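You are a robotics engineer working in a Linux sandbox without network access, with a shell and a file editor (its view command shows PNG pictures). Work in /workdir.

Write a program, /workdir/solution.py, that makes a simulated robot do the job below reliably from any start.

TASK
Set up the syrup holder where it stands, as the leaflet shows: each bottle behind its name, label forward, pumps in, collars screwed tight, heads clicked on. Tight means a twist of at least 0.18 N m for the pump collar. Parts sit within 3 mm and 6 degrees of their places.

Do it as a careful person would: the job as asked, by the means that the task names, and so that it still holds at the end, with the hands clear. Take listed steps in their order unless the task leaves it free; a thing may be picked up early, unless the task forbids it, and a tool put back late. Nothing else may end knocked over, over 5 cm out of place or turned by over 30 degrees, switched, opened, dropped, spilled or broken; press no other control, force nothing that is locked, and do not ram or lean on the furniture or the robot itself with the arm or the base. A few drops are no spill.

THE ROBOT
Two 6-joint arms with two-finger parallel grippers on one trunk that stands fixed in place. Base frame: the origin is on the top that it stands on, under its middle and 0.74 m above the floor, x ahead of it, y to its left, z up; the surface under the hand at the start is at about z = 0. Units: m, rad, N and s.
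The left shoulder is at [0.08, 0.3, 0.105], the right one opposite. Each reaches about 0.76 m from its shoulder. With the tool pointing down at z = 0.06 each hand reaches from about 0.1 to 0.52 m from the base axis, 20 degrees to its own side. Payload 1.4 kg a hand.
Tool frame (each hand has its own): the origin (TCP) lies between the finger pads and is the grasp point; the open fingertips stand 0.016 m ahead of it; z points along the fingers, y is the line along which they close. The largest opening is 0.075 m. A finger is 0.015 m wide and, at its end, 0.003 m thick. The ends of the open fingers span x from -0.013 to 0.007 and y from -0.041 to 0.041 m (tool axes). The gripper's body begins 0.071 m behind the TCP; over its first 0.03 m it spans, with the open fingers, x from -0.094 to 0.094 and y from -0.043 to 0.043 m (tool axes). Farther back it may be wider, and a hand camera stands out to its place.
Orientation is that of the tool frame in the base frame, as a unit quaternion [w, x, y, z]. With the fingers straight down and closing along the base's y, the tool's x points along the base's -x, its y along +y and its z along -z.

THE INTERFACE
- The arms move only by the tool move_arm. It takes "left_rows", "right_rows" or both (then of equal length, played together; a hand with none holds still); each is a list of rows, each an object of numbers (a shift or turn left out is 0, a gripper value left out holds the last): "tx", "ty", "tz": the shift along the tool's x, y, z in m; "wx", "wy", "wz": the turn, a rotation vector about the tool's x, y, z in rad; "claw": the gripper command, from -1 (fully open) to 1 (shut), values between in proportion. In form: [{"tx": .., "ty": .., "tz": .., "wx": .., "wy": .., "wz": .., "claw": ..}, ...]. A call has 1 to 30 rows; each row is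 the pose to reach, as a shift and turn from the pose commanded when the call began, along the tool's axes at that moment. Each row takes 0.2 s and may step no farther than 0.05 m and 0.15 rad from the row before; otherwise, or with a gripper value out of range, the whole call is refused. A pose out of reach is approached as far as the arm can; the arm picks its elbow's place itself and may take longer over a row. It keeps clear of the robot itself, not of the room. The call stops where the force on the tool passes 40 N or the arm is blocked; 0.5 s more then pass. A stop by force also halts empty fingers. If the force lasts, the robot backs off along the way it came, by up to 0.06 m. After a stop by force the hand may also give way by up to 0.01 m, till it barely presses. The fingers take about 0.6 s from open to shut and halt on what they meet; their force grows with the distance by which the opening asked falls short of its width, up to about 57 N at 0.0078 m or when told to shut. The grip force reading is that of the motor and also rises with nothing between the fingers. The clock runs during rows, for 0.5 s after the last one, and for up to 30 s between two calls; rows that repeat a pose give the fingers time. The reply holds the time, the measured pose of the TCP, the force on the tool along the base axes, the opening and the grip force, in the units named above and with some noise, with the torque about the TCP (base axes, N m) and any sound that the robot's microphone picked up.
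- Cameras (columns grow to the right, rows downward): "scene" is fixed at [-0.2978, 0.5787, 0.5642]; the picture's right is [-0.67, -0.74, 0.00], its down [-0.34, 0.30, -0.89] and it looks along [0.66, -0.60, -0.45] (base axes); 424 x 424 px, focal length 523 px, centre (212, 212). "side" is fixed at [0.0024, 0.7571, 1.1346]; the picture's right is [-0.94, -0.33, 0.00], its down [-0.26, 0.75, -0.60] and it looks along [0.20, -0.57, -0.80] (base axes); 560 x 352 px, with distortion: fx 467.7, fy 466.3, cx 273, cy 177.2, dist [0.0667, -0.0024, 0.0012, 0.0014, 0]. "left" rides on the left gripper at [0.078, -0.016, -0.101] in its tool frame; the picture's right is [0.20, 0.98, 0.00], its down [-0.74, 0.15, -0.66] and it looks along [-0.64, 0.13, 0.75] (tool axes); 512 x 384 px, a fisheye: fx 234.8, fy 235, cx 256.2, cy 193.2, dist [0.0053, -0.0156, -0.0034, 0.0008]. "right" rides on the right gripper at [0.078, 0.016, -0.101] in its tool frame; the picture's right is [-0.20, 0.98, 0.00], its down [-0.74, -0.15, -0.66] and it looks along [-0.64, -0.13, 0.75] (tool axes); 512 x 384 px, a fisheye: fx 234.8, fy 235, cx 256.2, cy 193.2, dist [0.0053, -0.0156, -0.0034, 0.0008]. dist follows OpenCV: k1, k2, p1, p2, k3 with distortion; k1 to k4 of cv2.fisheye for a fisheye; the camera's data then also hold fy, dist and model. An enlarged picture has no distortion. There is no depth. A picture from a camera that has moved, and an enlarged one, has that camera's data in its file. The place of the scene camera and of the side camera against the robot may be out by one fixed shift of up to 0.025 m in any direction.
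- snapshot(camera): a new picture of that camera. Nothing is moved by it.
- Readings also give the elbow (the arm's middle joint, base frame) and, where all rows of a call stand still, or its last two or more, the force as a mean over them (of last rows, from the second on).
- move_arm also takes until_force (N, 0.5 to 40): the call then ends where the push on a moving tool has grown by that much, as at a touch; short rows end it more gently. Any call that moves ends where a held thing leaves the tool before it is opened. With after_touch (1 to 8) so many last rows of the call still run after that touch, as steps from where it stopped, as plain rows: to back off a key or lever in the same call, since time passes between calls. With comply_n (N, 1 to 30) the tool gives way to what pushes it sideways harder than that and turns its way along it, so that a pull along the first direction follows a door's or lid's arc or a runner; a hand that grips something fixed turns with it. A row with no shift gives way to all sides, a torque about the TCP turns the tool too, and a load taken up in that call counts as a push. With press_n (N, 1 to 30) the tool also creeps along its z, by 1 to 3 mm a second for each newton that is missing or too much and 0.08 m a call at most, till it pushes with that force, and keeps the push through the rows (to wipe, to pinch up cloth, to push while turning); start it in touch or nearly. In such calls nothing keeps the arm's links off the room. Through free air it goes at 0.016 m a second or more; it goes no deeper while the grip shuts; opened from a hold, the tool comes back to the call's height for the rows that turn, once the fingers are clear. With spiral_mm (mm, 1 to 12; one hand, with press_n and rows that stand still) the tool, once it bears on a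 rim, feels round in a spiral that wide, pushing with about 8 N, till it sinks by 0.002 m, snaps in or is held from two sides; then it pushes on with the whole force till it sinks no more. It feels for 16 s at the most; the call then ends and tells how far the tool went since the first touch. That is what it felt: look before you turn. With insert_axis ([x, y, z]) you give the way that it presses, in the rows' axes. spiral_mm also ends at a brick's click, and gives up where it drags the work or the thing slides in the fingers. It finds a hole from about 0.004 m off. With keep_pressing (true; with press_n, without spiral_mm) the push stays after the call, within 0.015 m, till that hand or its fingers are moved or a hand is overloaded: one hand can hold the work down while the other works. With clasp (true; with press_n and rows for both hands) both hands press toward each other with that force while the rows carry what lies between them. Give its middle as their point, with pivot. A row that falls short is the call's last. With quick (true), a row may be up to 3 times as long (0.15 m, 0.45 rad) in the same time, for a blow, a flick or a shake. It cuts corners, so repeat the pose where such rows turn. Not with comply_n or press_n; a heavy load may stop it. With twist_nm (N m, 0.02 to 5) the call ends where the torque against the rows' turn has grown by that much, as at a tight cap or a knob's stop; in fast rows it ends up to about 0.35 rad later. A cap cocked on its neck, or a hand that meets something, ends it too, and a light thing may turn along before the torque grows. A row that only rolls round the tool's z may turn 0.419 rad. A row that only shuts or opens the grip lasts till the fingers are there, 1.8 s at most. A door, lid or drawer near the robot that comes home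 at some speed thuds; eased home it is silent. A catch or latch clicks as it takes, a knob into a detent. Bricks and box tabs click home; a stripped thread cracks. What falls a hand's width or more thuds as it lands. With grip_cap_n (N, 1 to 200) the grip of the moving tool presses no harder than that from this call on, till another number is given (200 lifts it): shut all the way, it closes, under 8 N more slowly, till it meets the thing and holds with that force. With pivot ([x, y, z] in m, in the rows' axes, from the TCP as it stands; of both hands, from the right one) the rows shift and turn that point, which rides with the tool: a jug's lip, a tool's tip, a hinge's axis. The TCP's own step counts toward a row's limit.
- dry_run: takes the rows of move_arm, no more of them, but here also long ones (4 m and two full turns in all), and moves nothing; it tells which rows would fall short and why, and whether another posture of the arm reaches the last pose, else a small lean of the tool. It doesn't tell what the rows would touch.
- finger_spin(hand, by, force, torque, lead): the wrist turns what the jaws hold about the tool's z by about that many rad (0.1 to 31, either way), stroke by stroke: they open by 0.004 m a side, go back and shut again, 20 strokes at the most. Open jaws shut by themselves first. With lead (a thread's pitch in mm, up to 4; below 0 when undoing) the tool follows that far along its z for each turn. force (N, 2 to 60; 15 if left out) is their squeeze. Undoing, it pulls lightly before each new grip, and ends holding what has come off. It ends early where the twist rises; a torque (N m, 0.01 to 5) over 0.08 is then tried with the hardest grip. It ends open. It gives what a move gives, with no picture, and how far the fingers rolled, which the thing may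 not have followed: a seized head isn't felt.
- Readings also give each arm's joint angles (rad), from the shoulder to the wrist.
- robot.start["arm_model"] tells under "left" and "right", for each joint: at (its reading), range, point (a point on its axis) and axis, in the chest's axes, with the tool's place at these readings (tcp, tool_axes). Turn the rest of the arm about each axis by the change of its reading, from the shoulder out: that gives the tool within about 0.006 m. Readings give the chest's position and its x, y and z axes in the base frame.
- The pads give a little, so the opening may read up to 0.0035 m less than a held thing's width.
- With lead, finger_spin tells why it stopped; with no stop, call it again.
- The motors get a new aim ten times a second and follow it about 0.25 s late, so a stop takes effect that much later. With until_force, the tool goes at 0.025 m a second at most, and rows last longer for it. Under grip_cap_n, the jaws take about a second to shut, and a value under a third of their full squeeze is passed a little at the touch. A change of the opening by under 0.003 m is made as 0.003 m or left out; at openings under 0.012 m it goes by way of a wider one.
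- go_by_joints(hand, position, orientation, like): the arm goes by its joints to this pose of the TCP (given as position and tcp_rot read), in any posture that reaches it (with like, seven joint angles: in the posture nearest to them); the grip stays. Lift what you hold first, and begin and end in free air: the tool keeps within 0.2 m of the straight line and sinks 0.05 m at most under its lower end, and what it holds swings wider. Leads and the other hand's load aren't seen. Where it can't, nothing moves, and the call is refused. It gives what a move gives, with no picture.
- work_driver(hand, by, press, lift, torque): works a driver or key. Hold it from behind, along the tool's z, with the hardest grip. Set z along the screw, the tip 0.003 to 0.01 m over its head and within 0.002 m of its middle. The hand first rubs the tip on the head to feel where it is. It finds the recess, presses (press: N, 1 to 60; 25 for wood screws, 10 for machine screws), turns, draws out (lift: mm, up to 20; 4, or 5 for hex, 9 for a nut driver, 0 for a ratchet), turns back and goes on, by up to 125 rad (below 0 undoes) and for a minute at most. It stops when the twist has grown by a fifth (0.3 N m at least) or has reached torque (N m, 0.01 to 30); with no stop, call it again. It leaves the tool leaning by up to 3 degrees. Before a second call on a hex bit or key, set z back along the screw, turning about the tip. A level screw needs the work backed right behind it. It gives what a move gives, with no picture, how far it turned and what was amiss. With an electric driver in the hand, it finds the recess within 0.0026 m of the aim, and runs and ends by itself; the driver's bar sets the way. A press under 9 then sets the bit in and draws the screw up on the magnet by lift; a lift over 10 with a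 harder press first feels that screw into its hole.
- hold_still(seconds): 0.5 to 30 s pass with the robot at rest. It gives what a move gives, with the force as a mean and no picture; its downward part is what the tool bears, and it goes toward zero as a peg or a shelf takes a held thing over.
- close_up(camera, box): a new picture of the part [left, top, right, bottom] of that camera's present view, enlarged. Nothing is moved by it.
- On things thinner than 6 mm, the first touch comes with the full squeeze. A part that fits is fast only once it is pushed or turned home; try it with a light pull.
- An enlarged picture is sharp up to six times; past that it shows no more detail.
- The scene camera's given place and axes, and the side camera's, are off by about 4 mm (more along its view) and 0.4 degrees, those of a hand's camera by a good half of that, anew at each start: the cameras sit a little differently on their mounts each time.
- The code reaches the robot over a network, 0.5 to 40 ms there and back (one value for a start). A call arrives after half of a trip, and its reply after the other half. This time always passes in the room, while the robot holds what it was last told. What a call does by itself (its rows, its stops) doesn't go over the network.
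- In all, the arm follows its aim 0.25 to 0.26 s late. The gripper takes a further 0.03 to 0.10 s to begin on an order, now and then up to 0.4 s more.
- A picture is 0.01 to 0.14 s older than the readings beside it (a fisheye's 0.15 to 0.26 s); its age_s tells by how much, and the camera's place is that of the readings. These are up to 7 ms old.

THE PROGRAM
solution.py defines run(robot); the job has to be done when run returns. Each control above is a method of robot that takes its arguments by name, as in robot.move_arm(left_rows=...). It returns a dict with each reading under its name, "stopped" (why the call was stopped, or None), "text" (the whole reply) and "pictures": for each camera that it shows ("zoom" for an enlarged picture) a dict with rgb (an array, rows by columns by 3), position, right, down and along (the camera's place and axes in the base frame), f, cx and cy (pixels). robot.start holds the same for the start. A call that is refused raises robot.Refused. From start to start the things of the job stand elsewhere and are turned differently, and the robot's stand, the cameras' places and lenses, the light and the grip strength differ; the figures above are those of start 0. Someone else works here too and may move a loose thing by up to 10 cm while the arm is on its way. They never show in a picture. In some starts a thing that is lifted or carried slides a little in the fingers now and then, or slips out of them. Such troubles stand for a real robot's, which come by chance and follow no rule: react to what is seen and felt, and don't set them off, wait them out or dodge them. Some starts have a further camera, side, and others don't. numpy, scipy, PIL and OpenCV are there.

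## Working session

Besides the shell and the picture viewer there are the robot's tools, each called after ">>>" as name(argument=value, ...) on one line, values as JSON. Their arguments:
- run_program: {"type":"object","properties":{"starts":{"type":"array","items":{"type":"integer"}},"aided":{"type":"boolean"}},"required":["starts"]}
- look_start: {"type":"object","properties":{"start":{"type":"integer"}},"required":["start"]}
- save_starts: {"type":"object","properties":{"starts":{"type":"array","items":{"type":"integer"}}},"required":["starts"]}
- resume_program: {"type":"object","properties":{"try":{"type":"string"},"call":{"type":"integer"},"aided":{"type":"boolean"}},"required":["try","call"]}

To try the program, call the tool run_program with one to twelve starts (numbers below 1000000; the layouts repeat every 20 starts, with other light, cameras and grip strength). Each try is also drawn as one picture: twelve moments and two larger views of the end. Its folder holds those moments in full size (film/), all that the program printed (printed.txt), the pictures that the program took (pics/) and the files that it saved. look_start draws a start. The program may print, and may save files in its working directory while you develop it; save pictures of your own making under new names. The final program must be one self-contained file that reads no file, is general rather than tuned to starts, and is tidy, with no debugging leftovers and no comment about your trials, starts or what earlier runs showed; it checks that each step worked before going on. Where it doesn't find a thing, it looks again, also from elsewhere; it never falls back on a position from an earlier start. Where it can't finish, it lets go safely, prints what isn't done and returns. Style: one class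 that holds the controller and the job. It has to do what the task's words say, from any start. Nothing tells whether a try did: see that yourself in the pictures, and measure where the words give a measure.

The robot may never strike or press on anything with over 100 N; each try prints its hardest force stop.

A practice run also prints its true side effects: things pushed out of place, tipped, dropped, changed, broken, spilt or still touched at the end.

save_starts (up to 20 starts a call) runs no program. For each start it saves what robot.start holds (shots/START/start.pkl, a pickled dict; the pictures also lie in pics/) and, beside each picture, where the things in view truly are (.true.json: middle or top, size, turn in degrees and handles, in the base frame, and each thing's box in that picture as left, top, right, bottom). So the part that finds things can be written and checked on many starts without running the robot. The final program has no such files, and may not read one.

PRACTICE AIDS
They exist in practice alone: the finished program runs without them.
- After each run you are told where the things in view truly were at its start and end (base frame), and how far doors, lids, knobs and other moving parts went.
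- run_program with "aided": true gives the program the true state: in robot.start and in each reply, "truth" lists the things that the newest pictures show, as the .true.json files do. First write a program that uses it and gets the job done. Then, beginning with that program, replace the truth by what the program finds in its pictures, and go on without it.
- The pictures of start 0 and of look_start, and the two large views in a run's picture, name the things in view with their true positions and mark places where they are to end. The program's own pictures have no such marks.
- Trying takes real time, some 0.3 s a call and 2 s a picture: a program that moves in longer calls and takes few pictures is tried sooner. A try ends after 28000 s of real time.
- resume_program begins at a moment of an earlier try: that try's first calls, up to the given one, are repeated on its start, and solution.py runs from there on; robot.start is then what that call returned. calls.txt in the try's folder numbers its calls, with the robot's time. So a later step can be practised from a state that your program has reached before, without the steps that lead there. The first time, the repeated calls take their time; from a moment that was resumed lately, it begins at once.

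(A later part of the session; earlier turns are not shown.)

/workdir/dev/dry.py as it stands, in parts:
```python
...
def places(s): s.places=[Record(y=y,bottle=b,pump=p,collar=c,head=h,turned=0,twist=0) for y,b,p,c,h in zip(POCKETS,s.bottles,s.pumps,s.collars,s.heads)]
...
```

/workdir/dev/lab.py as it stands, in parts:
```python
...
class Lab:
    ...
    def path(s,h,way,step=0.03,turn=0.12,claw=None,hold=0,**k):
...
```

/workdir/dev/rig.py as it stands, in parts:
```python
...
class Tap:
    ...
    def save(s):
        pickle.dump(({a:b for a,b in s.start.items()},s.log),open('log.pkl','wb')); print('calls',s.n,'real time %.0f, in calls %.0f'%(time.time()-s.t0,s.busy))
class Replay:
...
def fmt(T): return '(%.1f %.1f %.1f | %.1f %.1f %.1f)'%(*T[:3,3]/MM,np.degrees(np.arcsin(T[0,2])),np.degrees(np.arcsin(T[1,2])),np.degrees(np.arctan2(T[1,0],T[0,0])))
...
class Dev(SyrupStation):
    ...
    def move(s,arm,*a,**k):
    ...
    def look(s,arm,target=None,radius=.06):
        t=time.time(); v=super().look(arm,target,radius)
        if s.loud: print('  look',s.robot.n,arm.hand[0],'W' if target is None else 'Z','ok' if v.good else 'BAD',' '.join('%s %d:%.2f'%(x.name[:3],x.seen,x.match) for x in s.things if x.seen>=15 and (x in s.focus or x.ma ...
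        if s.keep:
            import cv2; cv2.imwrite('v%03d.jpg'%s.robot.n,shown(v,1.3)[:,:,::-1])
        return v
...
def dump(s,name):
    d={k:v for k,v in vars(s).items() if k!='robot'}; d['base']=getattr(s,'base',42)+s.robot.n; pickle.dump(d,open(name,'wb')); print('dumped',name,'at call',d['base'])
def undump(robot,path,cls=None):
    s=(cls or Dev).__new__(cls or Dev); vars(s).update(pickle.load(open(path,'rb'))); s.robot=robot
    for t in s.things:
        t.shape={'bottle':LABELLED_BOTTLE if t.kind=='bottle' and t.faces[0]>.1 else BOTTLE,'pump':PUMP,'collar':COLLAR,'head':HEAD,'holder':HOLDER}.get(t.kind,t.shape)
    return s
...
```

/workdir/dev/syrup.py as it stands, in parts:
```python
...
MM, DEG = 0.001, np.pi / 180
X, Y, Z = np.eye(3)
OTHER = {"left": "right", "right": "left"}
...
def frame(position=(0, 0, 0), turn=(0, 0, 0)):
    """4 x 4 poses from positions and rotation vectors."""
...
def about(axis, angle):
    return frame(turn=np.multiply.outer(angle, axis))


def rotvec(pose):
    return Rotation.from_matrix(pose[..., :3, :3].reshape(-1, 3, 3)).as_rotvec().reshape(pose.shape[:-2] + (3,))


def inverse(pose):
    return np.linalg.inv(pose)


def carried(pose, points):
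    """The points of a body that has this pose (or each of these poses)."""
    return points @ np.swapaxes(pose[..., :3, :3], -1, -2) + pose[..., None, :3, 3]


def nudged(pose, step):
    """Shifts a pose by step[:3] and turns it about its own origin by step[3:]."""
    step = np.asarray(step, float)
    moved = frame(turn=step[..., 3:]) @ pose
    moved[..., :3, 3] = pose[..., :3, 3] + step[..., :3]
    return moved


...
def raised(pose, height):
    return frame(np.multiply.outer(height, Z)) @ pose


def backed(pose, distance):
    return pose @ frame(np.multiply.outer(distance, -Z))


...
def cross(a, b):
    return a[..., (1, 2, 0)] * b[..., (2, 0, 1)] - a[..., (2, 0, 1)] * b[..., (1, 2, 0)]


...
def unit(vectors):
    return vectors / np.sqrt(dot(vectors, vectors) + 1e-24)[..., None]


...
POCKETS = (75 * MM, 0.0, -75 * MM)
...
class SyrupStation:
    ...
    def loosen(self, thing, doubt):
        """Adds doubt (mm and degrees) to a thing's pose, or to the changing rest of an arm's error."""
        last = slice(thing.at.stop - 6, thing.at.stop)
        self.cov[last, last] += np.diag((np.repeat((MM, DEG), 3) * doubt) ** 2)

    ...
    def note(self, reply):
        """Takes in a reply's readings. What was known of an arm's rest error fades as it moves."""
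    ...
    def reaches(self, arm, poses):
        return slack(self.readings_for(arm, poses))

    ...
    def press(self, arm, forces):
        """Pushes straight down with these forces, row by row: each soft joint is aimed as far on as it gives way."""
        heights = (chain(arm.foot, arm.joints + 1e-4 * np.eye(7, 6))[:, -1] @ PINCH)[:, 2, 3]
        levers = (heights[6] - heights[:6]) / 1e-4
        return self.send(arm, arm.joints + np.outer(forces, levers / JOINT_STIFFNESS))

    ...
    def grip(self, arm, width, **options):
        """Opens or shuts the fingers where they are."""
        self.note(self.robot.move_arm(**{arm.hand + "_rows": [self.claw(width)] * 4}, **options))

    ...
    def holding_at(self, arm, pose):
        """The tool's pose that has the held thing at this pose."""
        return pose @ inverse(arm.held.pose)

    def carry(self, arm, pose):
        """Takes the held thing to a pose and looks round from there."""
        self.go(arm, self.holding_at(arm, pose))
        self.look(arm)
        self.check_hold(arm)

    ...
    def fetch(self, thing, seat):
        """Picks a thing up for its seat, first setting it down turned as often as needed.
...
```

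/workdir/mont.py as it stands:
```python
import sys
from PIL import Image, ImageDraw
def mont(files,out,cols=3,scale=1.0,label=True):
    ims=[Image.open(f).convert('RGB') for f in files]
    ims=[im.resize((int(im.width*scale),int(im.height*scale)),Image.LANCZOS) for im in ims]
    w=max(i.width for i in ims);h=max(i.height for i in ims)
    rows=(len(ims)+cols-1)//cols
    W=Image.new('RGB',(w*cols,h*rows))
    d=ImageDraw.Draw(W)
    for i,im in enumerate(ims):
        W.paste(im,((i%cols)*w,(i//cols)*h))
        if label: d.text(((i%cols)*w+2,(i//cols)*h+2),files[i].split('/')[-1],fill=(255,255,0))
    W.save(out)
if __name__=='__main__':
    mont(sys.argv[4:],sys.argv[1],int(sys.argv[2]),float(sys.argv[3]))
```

View /workdir/pics/m.png

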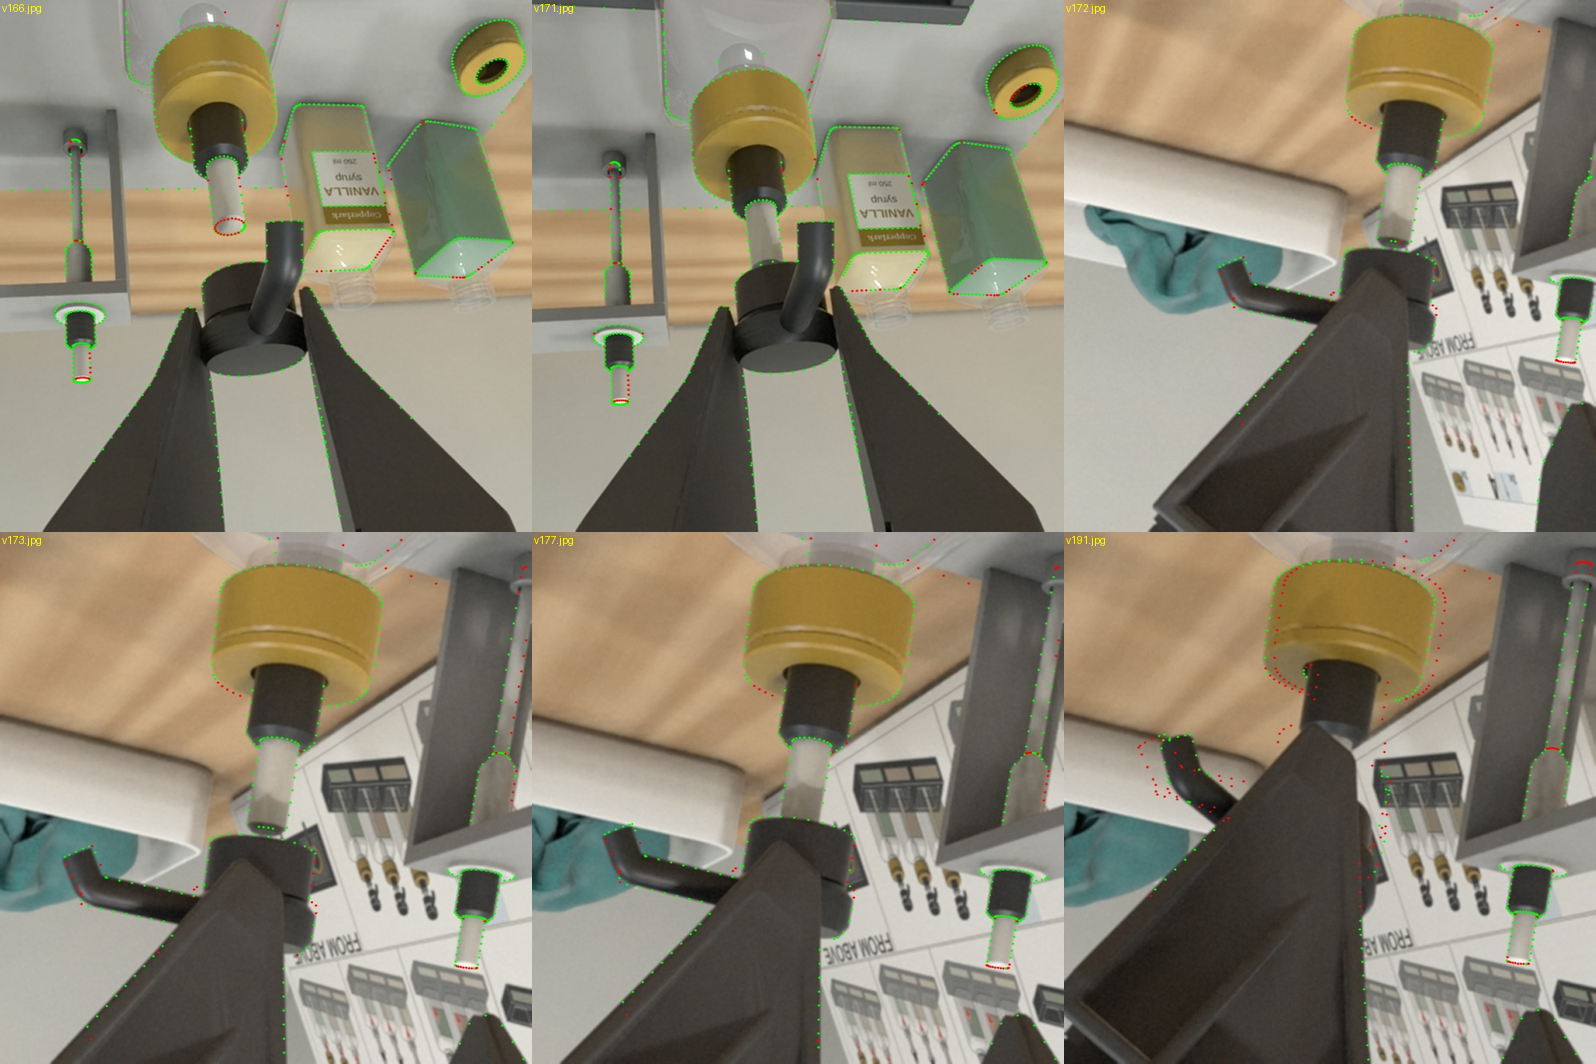

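```bash
cd /workdir/dev; export OMP_NUM_THREADS=1 OPENBLAS_NUM_THREADS=1; cat > re21.py <<'E'
from rig import *
r=Replay('/workdir/runs/021_start35'); s=undump(r,'/workdir/dev/s_35.pkl')
s.places=[Record(y=y,bottle=b,pump=p,collar=c,head=h,turned=0,twist=0) for y,b,p,c,h in zip(POCKETS,s.bottles,s.pumps,s.collars,s.heads)]
p=s.places[1]
for f in (s.put_bottle,s.put_pump,s.put_collar,s.tighten): f(p); print(f.__name__,r.n,p.twist,round(p.turned/DEG),fmt(p.collar.pose),fmt(p.pump.pose),fmt(p.bottle.pose),flush=True)
dump(s,'/workdir/dev/t_35.pkl')
print([t for t in r.truth if 'centre' in t][:3])
E
timeout 500 python re21.py; sed -n 190,197p ../runs/021_start35/calls.txt | cut -c1-150
```

```text
put_bottle 30 0 0 (-43.2 185.2 0.2 | 0.0 0.0 -138.7) (90.6 -127.8 125.9 | -0.5 -0.3 0.0) (-0.9 -1.3 8.0 | -0.0 0.0 -0.6)
put_pump 63 0 0 (-43.3 186.1 -0.0 | 0.0 -0.0 -138.7) (0.1 0.9 130.3 | 0.0 0.2 0.0) (-0.3 -0.9 8.4 | -0.4 -0.4 0.0)
put_collar 96 0 0 (0.5 0.2 124.5 | 3.0 -2.1 0.0) (-0.2 0.9 130.3 | 0.2 -0.2 0.0) (-0.5 -1.5 8.6 | -0.3 -0.0 -0.2)
tighten 152 0.31 736 (1.1 0.3 117.7 | 2.8 1.4 -0.2) (0.2 0.5 129.7 | 2.0 1.2 0.0) (-0.5 1.6 8.5 | 0.0 -0.9 -1.3)
dumped /workdir/dev/t_35.pkl at call 194
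[{'name': 'vanilla syrup bottle', 'centre': [0.42, 0.102, 0.073], 'size': [0.052, 0.052, 0.13], 'yaw': -90.0, 'tilt': 0, 'foot_top_z': [0.008, 0.138]}, {'name': 'syrup pump', 'centre': [0.425, -0.062, 0.094], 'size': [0.027, 0.027, 0.162], 'yaw': -90.0, 'tilt': 0, 'foot_top_z': [0.013, 0.175]}, {'name': 'caramel syrup bottle', 'centre': [0.265, 0.0, 0.081], 'size': [0.052, 0.052, 0.13], 'yaw': -93.0, 'tilt': 0, 'foot_top_z': [0.016, 0.146]}]
190 326.1 s move_arm
191 328.2 s move_arm
192 329.7 s move_arm
193 331.4 s move_arm
194 331.5 s close_up
195 334.6 s move_arm
196 338.0 s move_arm
197 338.0 s snapshot
```

```bash
cd /workdir; cat > solution.py <<'E'
import sys; sys.path.insert(0,'/workdir/dev')
from rig import *
def run(robot):
    r=Tap(robot); s=undump(r,'/workdir/dev/t_35.pkl'); s.keep=True; s.loud=False
    try:
        p=s.places[1]; c=p.head; s.focus=[c,p.pump,p.bottle]
        def tt(): return ' '.join('%s %d %d %d y%d t%d'%(t['name'][-6:-3],*np.round(np.array(t['centre'])/MM),t['yaw'],t['tilt']) for t in r.truth if 'centre' in t and abs(t['centre'][0]-.26)<.025 and abs(t['centre'][1])<.02)
        s.look(s.arms['left']); print(tt())
        arm,seat=s.fetch(c,lambda: frame(p.bottle.world[:3,3]+.158*Z)@frame(turn=rotvec(s.holder.world))); other=s.arms[OTHER[arm.hand]]
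        s.carry(arm,raised(seat(),.045)); dump(s,'/workdir/dev/h_35.pkl')
        here=c.world; eye=other.camera.world[:3,3]; print(fmt(here),eye)
        way=unit(eye-here[:3,3]); ax=unit(cross(-Z,way))
        for ang in (75,65,55,45):
            g=nudged(raised(here,.03),np.r_[0,0,0,ax*ang*DEG]); sl=s.reaches(arm,s.holding_at(arm,g)); print(ang,sl)
            if sl>.03: break
        s.move(arm,[s.holding_at(arm,raised(here,.03)),s.holding_at(arm,g)])
        s.look(other); s.look(other,c.world[:3,3],.02)
        print(r.n)
    except Exception: traceback.print_exc(limit=-3); dump(s,'/tmp/fail.pkl')
    finally: r.save()
E
```

```text
(no output)
```

>>> resume_program(try="runs/021_start35", call=194, aided=true)

```text
start 35: the program ran to its end; ended at 353 s after 18 calls; force stops 0; side effects: syrup head0 is still touched; picture: runs/022_start35/film.png
truly, at the start (base frame, m): vanilla syrup bottle middle [0.42, 0.102, 0.073], turned -90.0 degrees; syrup pump middle [0.425, -0.062, 0.094], turned -90.0 degrees; caramel syrup bottle middle [0.42, 0.014, 0.073], turned -90.0 degrees; syrup pump middle [0.425, -0.127, 0.094], turned -90.0 degrees; mint syrup bottle middle [0.434, 0.192, 0.073], turned 83.0 degrees; syrup pump middle [0.425, -0.192, 0.094], turned -90.0 degrees; pump collar middle [0.223, 0.185, 0.017], turned 90.0 degrees; pump head middle [0.22, -0.186, 0.019], turned 0.0 degrees; pump collar middle [0.291, 0.185, 0.017], turned 90.0 degrees; pump head middle [0.282, -0.186, 0.019], turned 0.0 degrees; pump collar middle [0.353, 0.185, 0.017], turned 90.0 degrees; pump head middle [0.344, -0.186, 0.019], turned 0.0 degrees; syrup leaflet middle [0.551, -0.466, 0.133], turned -88.0 degrees; small drying board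 middle [0.335, 0.0, 0.067], turned -90.0 degrees; syrup holder middle [0.265, 0.0, 0.025], turned -90.0 degrees; yellow bar cloth middle [0.321, 0.699, 0.023], its own corners [[0.331, 0.802, 0.012], [0.331, 0.694, 0.005], [0.335, 0.575, 0.038], [0.234, 0.734, 0.005]], 33% lying open
truly, at the end (base frame, m): vanilla syrup bottle middle [0.42, 0.102, 0.073], turned -90.0 degrees; syrup pump middle [0.425, -0.062, 0.094], turned -90.0 degrees; caramel syrup bottle middle [0.265, 0.0, 0.081], turned -93.0 degrees; syrup pump middle [0.265, 0.0, 0.106], turned -82.0 degrees; mint syrup bottle middle [0.434, 0.192, 0.073], turned 83.0 degrees; syrup pump middle [0.425, -0.192, 0.094], turned -90.0 degrees; pump collar middle [0.223, 0.185, 0.017], turned 90.0 degrees; pump head middle [0.253, -0.013, 0.256], turned -115.0 degrees; pump collar middle [0.265, 0.0, 0.143], turned 111.0 degrees; pump head middle [0.282, -0.186, 0.019], turned 0.0 degrees; pump collar middle [0.353, 0.185, 0.017], turned 90.0 degrees; pump head middle [0.344, -0.186, 0.019], turned 0.0 degrees; syrup holder middle [0.265, 0.0, 0.025], turned -90.0 degrees; small drying board middle [0.335, 0.0, 0.067], turned -90.0 degrees
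bot 265 0 81 y-93 t0 p p 265 0 106 y-82 t0 col 265 0 143 y111 t0 hol 265 0 25 y-90 t0
dumped /workdir/dev/h_35.pkl at call 209
(253.4 3.6 220.6 | 0.1 0.5 -0.4) [0.161  0.2678 0.2542]
75 0.3324477399036707
18
calls 18 real time 33, in calls 28
```

```bash
cd /workdir; R=runs/022_start35; ls $R $R/pics | tr '\n' ' '; python mont.py pics/m.png 2 1.3 $R/v017.jpg $R/v018.jpg
```

```text
runs/022_start35: calls.txt film film.png log.pkl pics printed.txt solution.py v001.jpg v004.jpg v005.jpg v007.jpg v009.jpg v012.jpg v014.jpg v015.jpg v017.jpg v018.jpg  runs/022_start35/pics: 228_zoom.json 228_zoom.png 229_left.json 229_left.png 232_right.json 232_right.png 233_zoom.json 233_zoom.png 235_zoom.json 235_zoom.png 237_zoom.json 237_zoom.png 241_zoom.json 241_zoom.png 243_right.json 243_right.png 244_zoom.json 244_zoom.png 246_left.json 246_left.png 247_zoom.json 247_zoom.png 
```

View /workdir/pics/m.png

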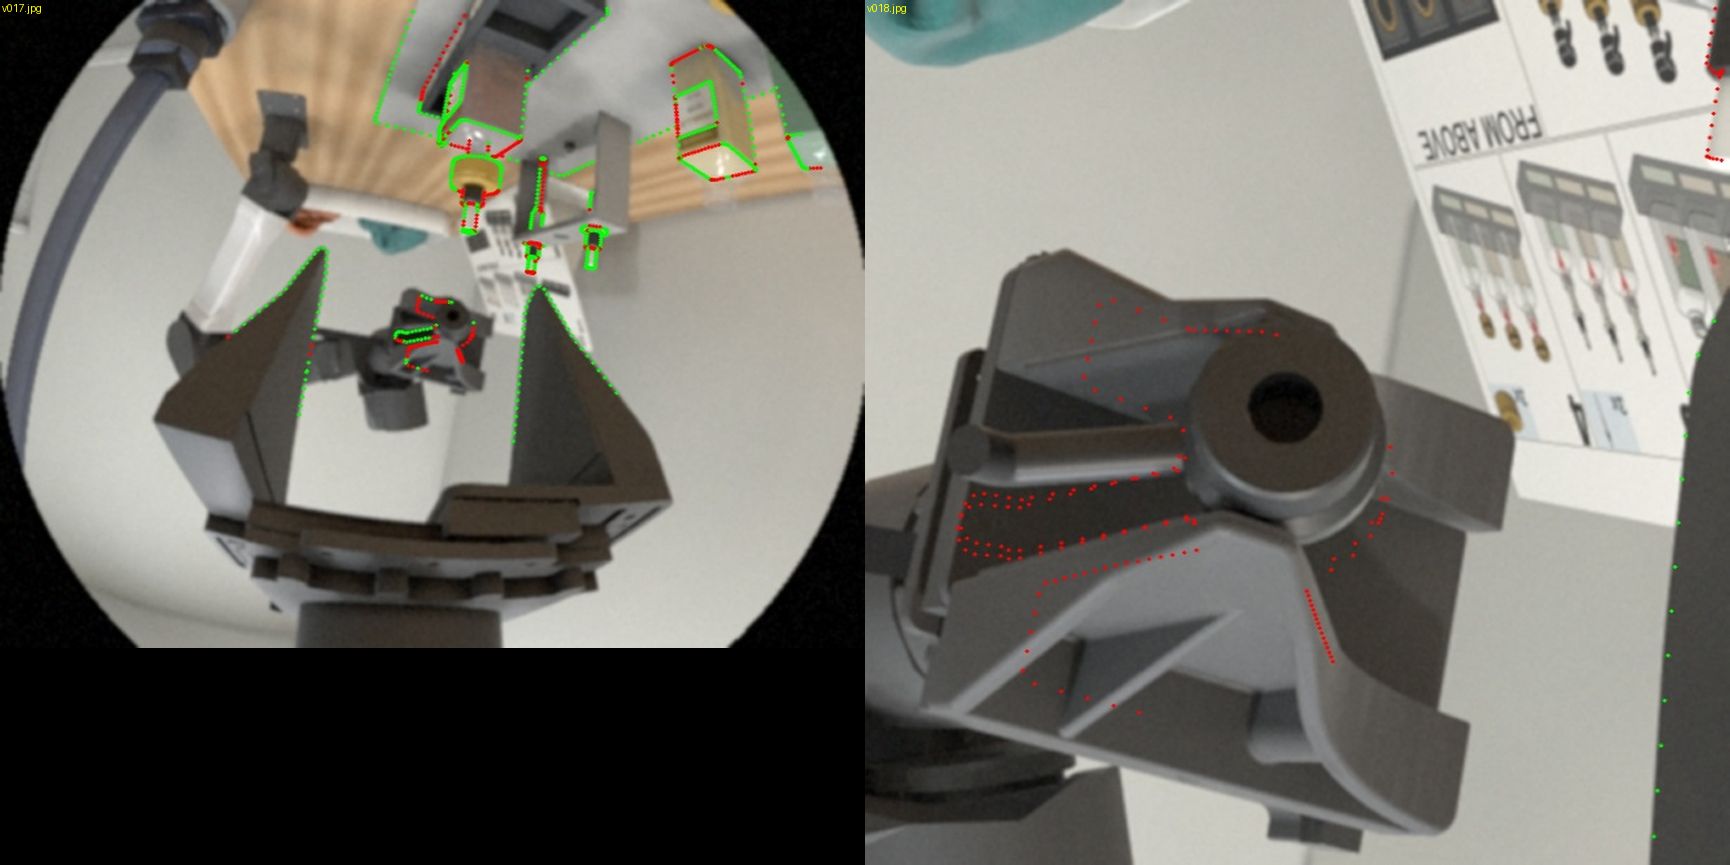

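```bash
cd /workdir; cat > solution.py <<'E'
import sys; sys.path.insert(0,'/workdir/dev')
from rig import *
def run(robot):
    r=Tap(robot); s=undump(r,'/workdir/dev/h_35.pkl'); s.keep=True; s.loud=False
    try:
        p=s.places[1]; c=p.head; s.focus=[c,p.pump,p.bottle]; arm=s.arms['right']; other=s.arms['left']
        def tt(): return ' '.join('%s %d %d %d y%d t%d'%(t['name'][-4:],*np.round(np.array(t['centre'])/MM),t['yaw'],t['tilt']) for t in r.truth if 'centre' in t and abs(t['centre'][0]-.26)<.025 and abs(t['centre'][1])<.02 and t['name'][-4:] in('pump','head'))
        top=lambda: frame(carried(p.pump.world,.041*Z[None])[0])@frame(turn=rotvec(s.holder.world))
        def see(tag,pr=True):
            s.loosen(c,(.2,.1,.2,.1,.4,.2)); s.loosen(p.bottle,(.2,.2,0,.2,.2,0))
            for e in (arm,other): s.look(e,top()[:3,3],.045)
            off=(inverse(top())@c.world)
            if pr: print(tag,fmt(off),'F',np.round(s.reply['right_contact_force']),tt())
            return off[:3,3]
        s.loosen(p.pump,(1,1,.5,1,1,0))
        for k in range(5):
            s.move(arm,[s.holding_at(arm,raised(top(),.004))],speed=.04)
            if np.hypot(*see('hover')[:2])<.35*MM: break
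        for k in range(4):
            s.move(arm,[s.holding_at(arm,raised(top(),-.005))],speed=.02)
            if see('down')[2]<-.002: break
        else: return
        dump(s,'/workdir/dev/i_35.pkl')
        s.move(arm,[s.holding_at(arm,raised(top(),-.013))],speed=.02); see('down13')
        for F in (4,4,4,4,4,4):
            s.press(arm,np.r_[np.linspace(0,F,4)[1:],F]); see('+F%d'%F)
            if 'click' in s.reply['text']: break
    except Exception: traceback.print_exc(limit=-3); dump(s,'/tmp/fail.pkl')
    finally: r.save()
E
```

```text
(no output)
```

>>> resume_program(try="runs/022_start35", call=209, aided=true)

```text
start 35: the program ran to its end; ended at 365 s after 24 calls; force stops 0; side effects: syrup head0 is still touched; picture: runs/023_start35/film.png
truly, at the start (base frame, m): vanilla syrup bottle middle [0.42, 0.102, 0.073], turned -90.0 degrees; syrup pump middle [0.425, -0.062, 0.094], turned -90.0 degrees; caramel syrup bottle middle [0.42, 0.014, 0.073], turned -90.0 degrees; syrup pump middle [0.425, -0.127, 0.094], turned -90.0 degrees; mint syrup bottle middle [0.434, 0.192, 0.073], turned 83.0 degrees; syrup pump middle [0.425, -0.192, 0.094], turned -90.0 degrees; pump collar middle [0.223, 0.185, 0.017], turned 90.0 degrees; pump head middle [0.22, -0.186, 0.019], turned 0.0 degrees; pump collar middle [0.291, 0.185, 0.017], turned 90.0 degrees; pump head middle [0.282, -0.186, 0.019], turned 0.0 degrees; pump collar middle [0.353, 0.185, 0.017], turned 90.0 degrees; pump head middle [0.344, -0.186, 0.019], turned 0.0 degrees; syrup leaflet middle [0.551, -0.466, 0.133], turned -88.0 degrees; small drying board middle [0.335, 0.0, 0.067], turned -90.0 degrees; syrup holder middle [0.265, 0.0, 0.025],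 turned -90.0 degrees; yellow bar cloth middle [0.321, 0.699, 0.023], its own corners [[0.331, 0.802, 0.012], [0.331, 0.694, 0.005], [0.335, 0.575, 0.038], [0.234, 0.734, 0.005]], 33% lying open
truly, at the end (base frame, m): vanilla syrup bottle middle [0.42, 0.102, 0.073], turned -90.0 degrees; syrup pump middle [0.425, -0.062, 0.094], turned -90.0 degrees; caramel syrup bottle middle [0.265, 0.0, 0.081], turned -93.0 degrees; syrup pump middle [0.266, 0.0, 0.106], turned -82.0 degrees; mint syrup bottle middle [0.434, 0.192, 0.073], turned 83.0 degrees; syrup pump middle [0.425, -0.192, 0.094], turned -90.0 degrees; pump collar middle [0.223, 0.185, 0.017], turned 90.0 degrees; pump head middle [0.25, 0.0, 0.195], turned -90.0 degrees; pump collar middle [0.266, 0.0, 0.143], turned 111.0 degrees; pump head middle [0.282, -0.186, 0.019], turned 0.0 degrees; pump collar middle [0.353, 0.185, 0.017], turned 90.0 degrees; pump head middle [0.344, -0.186, 0.019], turned 0.0 degrees; syrup holder middle [0.265, 0.0, 0.025], turned -90.0 degrees; small drying board middle [0.335, 0.0, 0.067], turned -90.0 degrees
hover (4.1 -0.7 2.1 | -0.0 0.7 0.3) F [0. 3. 1.] pump 265 0 106 y-82 t0 head 254 -2 200 y-88 t2
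hover (-0.1 0.9 3.9 | 0.1 -0.1 1.1) F [ 2.  1. -0.] pump 265 0 106 y-82 t0 head 250 0 202 y-88 t2
hover (0.1 -0.8 4.6 | -0.1 0.0 0.4) F [ 0. -1. -0.] pump 265 0 106 y-82 t0 head 250 -1 202 y-89 t2
hover (-0.3 0.1 4.1 | 0.1 -0.0 0.3) F [-1. -2. -1.] pump 265 0 106 y-82 t0 head 250 0 202 y-89 t2
down (0.3 0.6 -0.3 | -0.0 -0.2 -0.0) F [1. 3. 4.] pump 265 0 106 y-82 t0 head 250 0 198 y-90 t2
down (0.2 0.5 -0.3 | -0.6 -0.9 -0.0) F [1. 0. 4.] pump 265 0 106 y-82 t0 head 250 0 197 y-90 t2
down (0.7 0.2 -0.5 | -0.8 -0.9 0.1) F [-1. -1.  5.] pump 265 0 106 y-82 t0 head 250 0 197 y-90 t2
down (0.4 0.1 -2.0 | -0.0 -1.6 -0.5) F [-1. -3.  4.] pump 266 0 106 y-82 t0 head 250 0 195 y-90 t2
calls 24 real time 44, in calls 37
```

```bash
cd /workdir; cat > dev/hx.py <<'E'
from rig import *
class H:
    def __init__(h,robot,state='/workdir/dev/h_35.pkl'):
        h.r=Tap(robot); s=h.s=undump(h.r,state); s.keep=True; s.loud=False
        h.p=s.places[1]; h.c=h.p.head; h.arm=s.arms['right']; h.other=s.arms['left']
    def tt(h): return ' '.join('%s %d %d %d y%d t%d'%(t['name'][-4:],*np.round(np.array(t['centre'])/MM),t['yaw'],t['tilt']) for t in h.r.truth if 'centre' in t and abs(t['centre'][0]-.26)<.025 and abs(t['centre'][1])<.02 and t['name'][-4:] in('pump','head'))
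    def top(h): return frame(carried(h.p.pump.world,.041*Z[None])[0])@frame(turn=rotvec(h.s.holder.world))
    def see(h,tag,pr=True):
        s=h.s; s.loosen(h.c,(.2,.1,.2,.1,.4,.2)); s.loosen(h.p.bottle,(.2,.2,0,.2,.2,0))
        for e in (h.arm,h.other): s.look(e,h.top()[:3,3],.045)
        off=(inverse(h.top())@h.c.world)
        if pr: print(tag,fmt(off),'F',np.round(s.reply['right_contact_force']),h.tt())
        return off[:3,3]
    def to(h,d,speed=.04,**k): return h.s.move(h.arm,[h.s.holding_at(h.arm,frame(np.multiply(d,MM))@h.top())],speed=speed,**k)
E
cat > solution.py <<'E'
import sys; sys.path.insert(0,'/workdir/dev')
from hx import *
def run(robot):
    h=H(robot); s=h.s; arm=h.arm
    try:
        s.loosen(h.p.pump,(1,1,.5,1,1,0))
        h.to((0,0,8)); h.see('h',0)
        for d in ((1.5,0),(0,-1.5),(-1,1)):
            h.to((*d,3)); h.see('hover'); t=s.reply['t']
            s.note(s.robot.move_arm(right_rows=[{}]*3,press_n=8,spiral_mm=3,insert_axis=[float(v) for v in -arm.world[2,:3]]))
            print('%.1fs'%(s.reply['t']-t)); h.see('spiral')
            if 'click' in s.reply['text']: break
            s.move(arm,[raised(arm.world,.02)],speed=.04); h.see('up',0)
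    except Exception: traceback.print_exc(limit=-3); dump(s,'/tmp/fail.pkl')
    finally: h.r.save()
E
```

```text
(no output)
```

>>> resume_program(try="runs/022_start35", call=209, aided=true)

```text
start 35: the program ran to its end; ended at 417 s after 30 calls; force stops 0; side effects: syrup head0 is still touched; picture: runs/024_start35/film.png
truly, at the start (base frame, m): vanilla syrup bottle middle [0.42, 0.102, 0.073], turned -90.0 degrees; syrup pump middle [0.425, -0.062, 0.094], turned -90.0 degrees; caramel syrup bottle middle [0.42, 0.014, 0.073], turned -90.0 degrees; syrup pump middle [0.425, -0.127, 0.094], turned -90.0 degrees; mint syrup bottle middle [0.434, 0.192, 0.073], turned 83.0 degrees; syrup pump middle [0.425, -0.192, 0.094], turned -90.0 degrees; pump collar middle [0.223, 0.185, 0.017], turned 90.0 degrees; pump head middle [0.22, -0.186, 0.019], turned 0.0 degrees; pump collar middle [0.291, 0.185, 0.017], turned 90.0 degrees; pump head middle [0.282, -0.186, 0.019], turned 0.0 degrees; pump collar middle [0.353, 0.185, 0.017], turned 90.0 degrees; pump head middle [0.344, -0.186, 0.019], turned 0.0 degrees; syrup leaflet middle [0.551, -0.466, 0.133], turned -88.0 degrees; small drying board middle [0.335, 0.0, 0.067], turned -90.0 degrees; syrup holder middle [0.265, 0.0, 0.025], turned -90.0 degrees; yellow bar cloth middle [0.321, 0.699, 0.023], its own corners [[0.331, 0.802, 0.012], [0.331, 0.694, 0.005], [0.335, 0.575, 0.038], [0.234, 0.734, 0.005]], 33% lying open
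truly, at the end (base frame, m): vanilla syrup bottle middle [0.42, 0.102, 0.073], turned -90.0 degrees; syrup pump middle [0.425, -0.062, 0.094], turned -90.0 degrees; caramel syrup bottle middle [0.268, 0.001, 0.082], turned -90.0 degrees; syrup pump middle [0.269, 0.002, 0.107], turned -79.0 degrees; mint syrup bottle middle [0.434, 0.192, 0.073], turned 83.0 degrees; syrup pump middle [0.425, -0.192, 0.094], turned -90.0 degrees; pump collar middle [0.223, 0.185, 0.017], turned 90.0 degrees; pump head middle [0.256, 0.002, 0.186], turned -90.0 degrees; pump collar middle [0.27, 0.002, 0.144], turned 113.0 degrees; pump head middle [0.282, -0.186, 0.019], turned 0.0 degrees; pump collar middle [0.353, 0.185, 0.017], turned 90.0 degrees; pump head middle [0.344, -0.186, 0.019], turned 0.0 degrees; syrup holder middle [0.265, 0.0, 0.025], turned -90.0 degrees; small drying board middle [0.335, 0.0, 0.067], turned -90.0 degrees
hover (2.1 -1.1 3.9 | 0.2 -0.1 0.9) F [1. 1. 1.] pump 265 0 106 y-82 t0 head 252 -2 202 y-88 t2
   ! 7 move_arm None ['the right tool went since the first touch: [0.0001, 0.0004, -0.0006]']
19.1s
spiral (2.2 -1.0 1.6 | -7.2 -11.2 -1.0) F [-3. -5. 10.] pump 268 3 107 y-79 t2 head 255 3 198 y-89 t14
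hover (-0.1 0.2 -6.0 | -0.1 0.3 1.5) F [ 1. -2.  4.] pump 266 0 106 y-79 t0 head 251 0 192 y-88 t1
   ! 16 move_arm stopped in row 3 (right hand): it sank and bears again, or is held from two sides; the commanded pose is now the measured one ['the right tool went since the first touch: [0.0003, 0.0012, -0.0061]', 'heard: snap', 'stopped in row 3 (right hand): it sank and bears again, or is held from two sides; the commanded pose is now the measured one']
11.6s
spiral (0.1 -0.1 -11.7 | -3.7 -0.2 1.3) F [-1. -1. -0.] pump 267 1 106 y-79 t0 head 252 1 185 y-88 t2
hover (-4.0 -1.2 2.7 | 0.8 0.5 0.2) F [ -4.  -8. -11.] pump 267 -1 120 y-81 t1 head 253 -2 201 y-90 t2
   ! 25 move_arm None ['the right tool went since the first touch: [0.0005, 0.0006, -0.0013]']
19.9s
spiral (-3.3 0.2 -11.3 | -4.4 -6.8 0.5) F [-4. -6.  8.] pump 269 2 107 y-79 t2 head 256 3 186 y-89 t7
calls 30 real time 179, in calls 169
```

```bash
cd /workdir; cat > solution.py <<'E'
import sys; sys.path.insert(0,'/workdir/dev')
from hx import *
def run(robot):
    h=H(robot); s=h.s; arm=h.arm; s.keep=False; rng=np.random.default_rng(1)
    f=lambda o:'%4.1f %4.1f %4.1f'%tuple(o/MM)
    try:
        s.loosen(h.p.pump,(1,1,.5,1,1,0))
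        h.to((0,0,8)); h.see('h',0)
        for k in range(24):
            mode='ABC'[k%3]; tilt=about(Y,(mode=='C')*8*DEG)
            at=lambda d: s.holding_at(arm,h.top()@frame(np.multiply(d,MM))@tilt)
            s.move(arm,[raised(arm.world,.008),at((*rng.normal(0,1.5,2),12))],speed=.05)
            x=.6*(mode=='C')
            s.move(arm,[at((x,0,4))],speed=.04); o1=h.see('',0)
            if mode=='B':
                a=np.linspace(0,1,28); pts=[(1.6*u*np.cos(u*6*np.pi),1.6*u*np.sin(u*6*np.pi),-4) for u in a]
                s.move(arm,[at(p) for p in pts],speed=.004)
            else: s.move(arm,[at((x,0,-5))],speed=.02)
            o2=h.see('',0); print(mode,f(o1),'|',f(o2),'IN' if o2[2]<-1.5*MM else '  ',h.tt()[4:14],h.tt()[-3:])
            if 'snap' in s.reply['text']: break
    except Exception: traceback.print_exc(limit=-3); dump(s,'/tmp/fail.pkl')
    finally: h.r.save()
E
```

```text
(no output)
```

>>> resume_program(try="runs/022_start35", call=209, aided=true)

```text
start 35: the program ran to its end; ended at 526 s after 176 calls; force stops 0; side effects: syrup head0 is still touched; picture: runs/025_start35/film.png
truly, at the start (base frame, m): vanilla syrup bottle middle [0.42, 0.102, 0.073], turned -90.0 degrees; syrup pump middle [0.425, -0.062, 0.094], turned -90.0 degrees; caramel syrup bottle middle [0.42, 0.014, 0.073], turned -90.0 degrees; syrup pump middle [0.425, -0.127, 0.094], turned -90.0 degrees; mint syrup bottle middle [0.434, 0.192, 0.073], turned 83.0 degrees; syrup pump middle [0.425, -0.192, 0.094], turned -90.0 degrees; pump collar middle [0.223, 0.185, 0.017], turned 90.0 degrees; pump head middle [0.22, -0.186, 0.019], turned 0.0 degrees; pump collar middle [0.291, 0.185, 0.017], turned 90.0 degrees; pump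 head middle [0.282, -0.186, 0.019], turned 0.0 degrees; pump collar middle [0.353, 0.185, 0.017], turned 90.0 degrees; pump head middle [0.344, -0.186, 0.019], turned 0.0 degrees; syrup leaflet middle [0.551, -0.466, 0.133], turned -88.0 degrees; small drying board middle [0.335, 0.0, 0.067], turned -90.0 degrees; syrup holder middle [0.265, 0.0, 0.025], turned -90.0 degrees; yellow bar cloth middle [0.321, 0.699, 0.023], its own corners [[0.331, 0.802, 0.012], [0.331, 0.694, 0.005], [0.335, 0.575, 0.038], [0.234, 0.734, 0.005]], 33% lying open
truly, at the end (base frame, m): vanilla syrup bottle middle [0.42, 0.102, 0.073], turned -90.0 degrees; syrup pump middle [0.425, -0.062, 0.094], turned -90.0 degrees; caramel syrup bottle middle [0.266, -0.001, 0.081], turned -90.0 degrees; syrup pump middle [0.266, -0.001, 0.106], turned -79.0 degrees; mint syrup bottle middle [0.434, 0.192, 0.073], turned 83.0 degrees; syrup pump middle [0.425, -0.192, 0.094], turned -90.0 degrees; pump collar middle [0.223, 0.185, 0.017], turned 90.0 degrees; pump head middle [0.255, -0.001, 0.2], turned -89.0 degrees; pump collar middle [0.266, -0.001, 0.143], turned 113.0 degrees; pump head middle [0.282, -0.186, 0.019], turned 0.0 degrees; pump collar middle [0.353, 0.185, 0.017], turned 90.0 degrees; pump head middle [0.344, -0.186, 0.019], turned 0.0 degrees; syrup holder middle [0.265, 0.0, 0.025], turned -90.0 degrees; small drying board middle [0.335, 0.0, 0.067], turned -90.0 degrees
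A -1.2  0.7  4.1 | -0.0  1.4  0.9     265 0 106  t2
B  0.7 -0.0  4.1 |  0.2 -0.2 -1.5     265 0 106  t2
C  1.7  0.1  3.0 |  0.4 -0.1 -1.5 IN  265 0 106  t9
A -2.0  0.6  4.4 |  0.7  0.6 -0.1     266 0 106  t2
B  0.6  0.8  3.7 |  0.2 -0.1 -1.5 IN  266 0 106  t2
C  1.4  1.0  3.8 |  0.3 -0.0 -1.6 IN  266 0 106  t9
A -1.1 -0.3  4.2 |  0.1 -0.0 -1.4     266 0 106  t2
B  0.1  1.1  2.5 |  0.6  0.3 -0.4     266 0 106  t2
C  1.7  0.8  3.6 |  0.2 -0.0 -1.4     266 0 106  t9
A -1.2  0.6  3.1 |  0.5  0.6 -0.2     266 0 106  t2
B  1.0  0.1  2.4 |  0.2 -0.0 -0.8     266 0 106  t1
C  1.8  0.9  3.0 |  0.3 -0.0 -1.3     266 0 106  t9
A  0.6  0.0  6.2 |  0.2 -0.0 -1.7 IN  266 0 106  t2
B  2.0 -0.8  3.3 |  0.2 -0.1 -1.3     266 0 106  t1
C  1.2 -0.4  2.4 |  0.6 -0.2 -0.7     267 0 106  t9
A -0.4  0.5  3.8 |  0.2  0.9  0.1     266 -1 10  t2
B  0.1  2.3  2.6 |  0.2 -0.0 -1.1     267 -1 10  t2
C  2.3  0.1  3.2 |  1.5 -0.4 -0.5     266 -1 10  t9
A -1.7 -1.0  4.4 |  0.6  0.4 -0.3     266 -1 10  t1
B  1.9  0.1  3.6 |  0.2  0.0 -1.4     267 0 106  t2
C  1.3  1.3  2.3 |  0.9  0.7 -0.3     266 -1 10  t9
A -0.2 -0.2  4.8 |  0.2 -0.0 -1.6 IN  266 -1 10  t1
B -0.5  1.5  3.7 |  0.2 -0.0 -1.2     267 -1 10  t2
C  2.1  0.1  4.6 |  2.2  0.1 -0.0     266 -1 10  t9
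calls 176 real time 398, in calls 369
```

```bash
cd /workdir; cat > solution.py <<'E'
import sys; sys.path.insert(0,'/workdir/dev')
from hx import *
def run(robot):
    h=H(robot); s=h.s; arm=h.arm; s.keep=False
    try:
        s.loosen(h.p.pump,(1,1,.5,1,1,0))
        h.to((0,0,8)); h.see('h',0)
        at=lambda d: s.holding_at(arm,h.top()@frame(np.multiply(d,MM)))
        for k in range(4):
            s.move(arm,[at((0,0,4))],speed=.04); h.see('',0)
            a=np.linspace(0,1,28); s.move(arm,[at((1.6*u*np.cos(u*6*np.pi),1.6*u*np.sin(u*6*np.pi),-4)) for u in a],speed=.004)
            o=h.see('w')
            if o[2]<-.9*MM: break
        for F in [2]*12:
            s.press(arm,[F/2,F,F]); h.see('+%d'%F)
            if any('snap' in l[2]['text'] for l in h.r.log): break
        s.move(arm,[at((0,0,-11))],speed=.02); h.see('back')
        s.keep=True; s.grip(arm,.044); h.see('open')
        s.move(arm,[backed(arm.world,.04)],speed=.06); s.look(h.other,h.top()[:3,3],.045); print(h.tt())
    except Exception: traceback.print_exc(limit=-3); dump(s,'/tmp/fail.pkl')
    finally: h.r.save()
E
```

```text
(no output)
```

>>> resume_program(try="runs/022_start35", call=209, aided=true)

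```text
start 35: the program ran to its end; ended at 391 s after 51 calls; force stops 0; side effects: none; picture: runs/026_start35/film.png
truly, at the start (base frame, m): vanilla syrup bottle middle [0.42, 0.102, 0.073], turned -90.0 degrees; syrup pump middle [0.425, -0.062, 0.094], turned -90.0 degrees; caramel syrup bottle middle [0.42, 0.014, 0.073], turned -90.0 degrees; syrup pump middle [0.425, -0.127, 0.094], turned -90.0 degrees; mint syrup bottle middle [0.434, 0.192, 0.073], turned 83.0 degrees; syrup pump middle [0.425, -0.192, 0.094], turned -90.0 degrees; pump collar middle [0.223, 0.185, 0.017], turned 90.0 degrees; pump head middle [0.22, -0.186, 0.019], turned 0.0 degrees; pump collar middle [0.291, 0.185, 0.017], turned 90.0 degrees; pump head middle [0.282, -0.186, 0.019], turned 0.0 degrees; pump collar middle [0.353, 0.185, 0.017], turned 90.0 degrees; pump head middle [0.344, -0.186, 0.019], turned 0.0 degrees; syrup leaflet middle [0.551, -0.466, 0.133], turned -88.0 degrees; small drying board middle [0.335, 0.0, 0.067], turned -90.0 degrees; syrup holder middle [0.265, 0.0, 0.025], turned -90.0 degrees; yellow bar cloth middle [0.321, 0.699, 0.023], its own corners [[0.331, 0.802, 0.012], [0.331, 0.694, 0.005], [0.335, 0.575, 0.038], [0.234, 0.734, 0.005]], 33% lying open
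truly, at the end (base frame, m): vanilla syrup bottle middle [0.42, 0.102, 0.073], turned -90.0 degrees; syrup pump middle [0.425, -0.062, 0.094], turned -90.0 degrees; caramel syrup bottle middle [0.264, -0.001, 0.081], turned -89.0 degrees; syrup pump middle [0.265, -0.001, 0.106], turned -78.0 degrees; mint syrup bottle middle [0.434, 0.192, 0.073], turned 83.0 degrees; syrup pump middle [0.425, -0.192, 0.094], turned -90.0 degrees; pump collar middle [0.223, 0.185, 0.017], turned 90.0 degrees; pump head middle [0.249, -0.003, 0.187], turned -81.0 degrees; pump collar middle [0.264, -0.001, 0.143], turned 114.0 degrees; pump head middle [0.282, -0.186, 0.019], turned 0.0 degrees; pump collar middle [0.353, 0.185, 0.017], turned 90.0 degrees; pump head middle [0.344, -0.186, 0.019], turned 0.0 degrees; syrup holder middle [0.265, 0.0, 0.025], turned -90.0 degrees; small drying board middle [0.335, 0.0, 0.067], turned -90.0 degrees
w (1.1 -0.2 -0.2 | -0.9 -0.8 0.1) F [-2. -2. -1.] pump 265 0 106 y-82 t0 head 251 -1 197 y-89 t2
w (0.2 -0.2 -1.5 | -0.1 -0.6 0.4) F [-2. -1. -1.] pump 266 0 106 y-82 t0 head 250 -1 196 y-89 t3
+2 (0.3 -0.1 -2.0 | 0.3 -0.3 0.5) F [-1. -2.  1.] pump 266 0 106 y-82 t0 head 250 -1 196 y-89 t2
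+2 (0.3 -0.1 -2.9 | 0.4 -0.3 0.4) F [0. 0. 5.] pump 266 0 106 y-82 t0 head 250 -1 195 y-90 t2
+2 (0.4 -0.0 -4.9 | 0.3 -0.1 0.4) F [-1.  0.  6.] pump 266 0 106 y-82 t0 head 250 -1 193 y-90 t2
+2 (0.2 -0.1 -6.0 | 0.4 -0.2 0.3) F [-1.  0.  9.] pump 266 0 106 y-82 t0 head 250 -1 192 y-90 t3
+2 (0.3 -0.2 -6.5 | 0.4 -0.2 0.3) F [-2.  0.  9.] pump 266 0 106 y-82 t0 head 250 -1 192 y-89 t2
+2 (0.1 -0.1 -6.8 | 0.5 -0.1 0.3) F [-1. -2. 11.] pump 266 0 106 y-82 t0 head 250 -1 191 y-90 t2
+2 (0.1 -0.2 -7.3 | 0.3 -0.3 0.4) F [-2. -0. 13.] pump 266 0 106 y-82 t0 head 250 -1 191 y-89 t2
+2 (0.1 -0.1 -7.7 | 0.3 -0.2 0.4) F [-1. -0. 14.] pump 266 0 106 y-82 t0 head 250 0 190 y-89 t2
   ! 41 move_arm None ['heard: snap']
+2 (-0.0 -0.1 -12.0 | 0.6 0.1 0.4) F [-2. -1. 14.] pump 266 0 106 y-82 t0 head 250 0 186 y-89 t2
back (-0.0 -0.1 -12.0 | 0.1 0.3 -0.0) F [-0. -0. 14.] pump 266 0 106 y-82 t0 head 250 0 186 y-90 t2
open (-13.6 -14.1 -45.3 | 5.1 6.2 0.1) F [-0. -2.  2.] pump 266 0 106 y-82 t0 head 250 -1 185 y-88 t2
pump 265 -1 106 y-78 t0 head 249 -3 187 y-81 t3
calls 51 real time 110, in calls 101
```

```bash
cd /workdir/runs; for d in 009* 010*; do echo $d $(stat -c %y $d/pics/$(ls $d/pics | head -1) | cut -c12-19) $(stat -c %y $d/film.png | cut -c12-19) $(tail -1 $d/printed.txt | cut -c1-80); done; grep -v "^ *$" 026_start35/calls.txt | tail -3
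```

```text
009_start24 00:00:00 00:00:00 calls 42 real time 107, in calls 67
010_start20 00:00:00 00:00:00 calls 42 real time 343, in calls 89
010_start21 00:00:00 00:00:00 calls 42 real time 341, in calls 94
010_start26 00:00:00 00:00:00 calls 42 real time 333, in calls 96
010_start29 00:00:00 00:00:00 calls 42 real time 378, in calls 106
010_start34 00:00:00 00:00:00 calls 42 real time 346, in calls 99
010_start35 00:00:00 00:00:00 calls 42 real time 335, in calls 90
258 388.9 s close_up
259 390.9 s move_arm
260 390.9 s close_up
```

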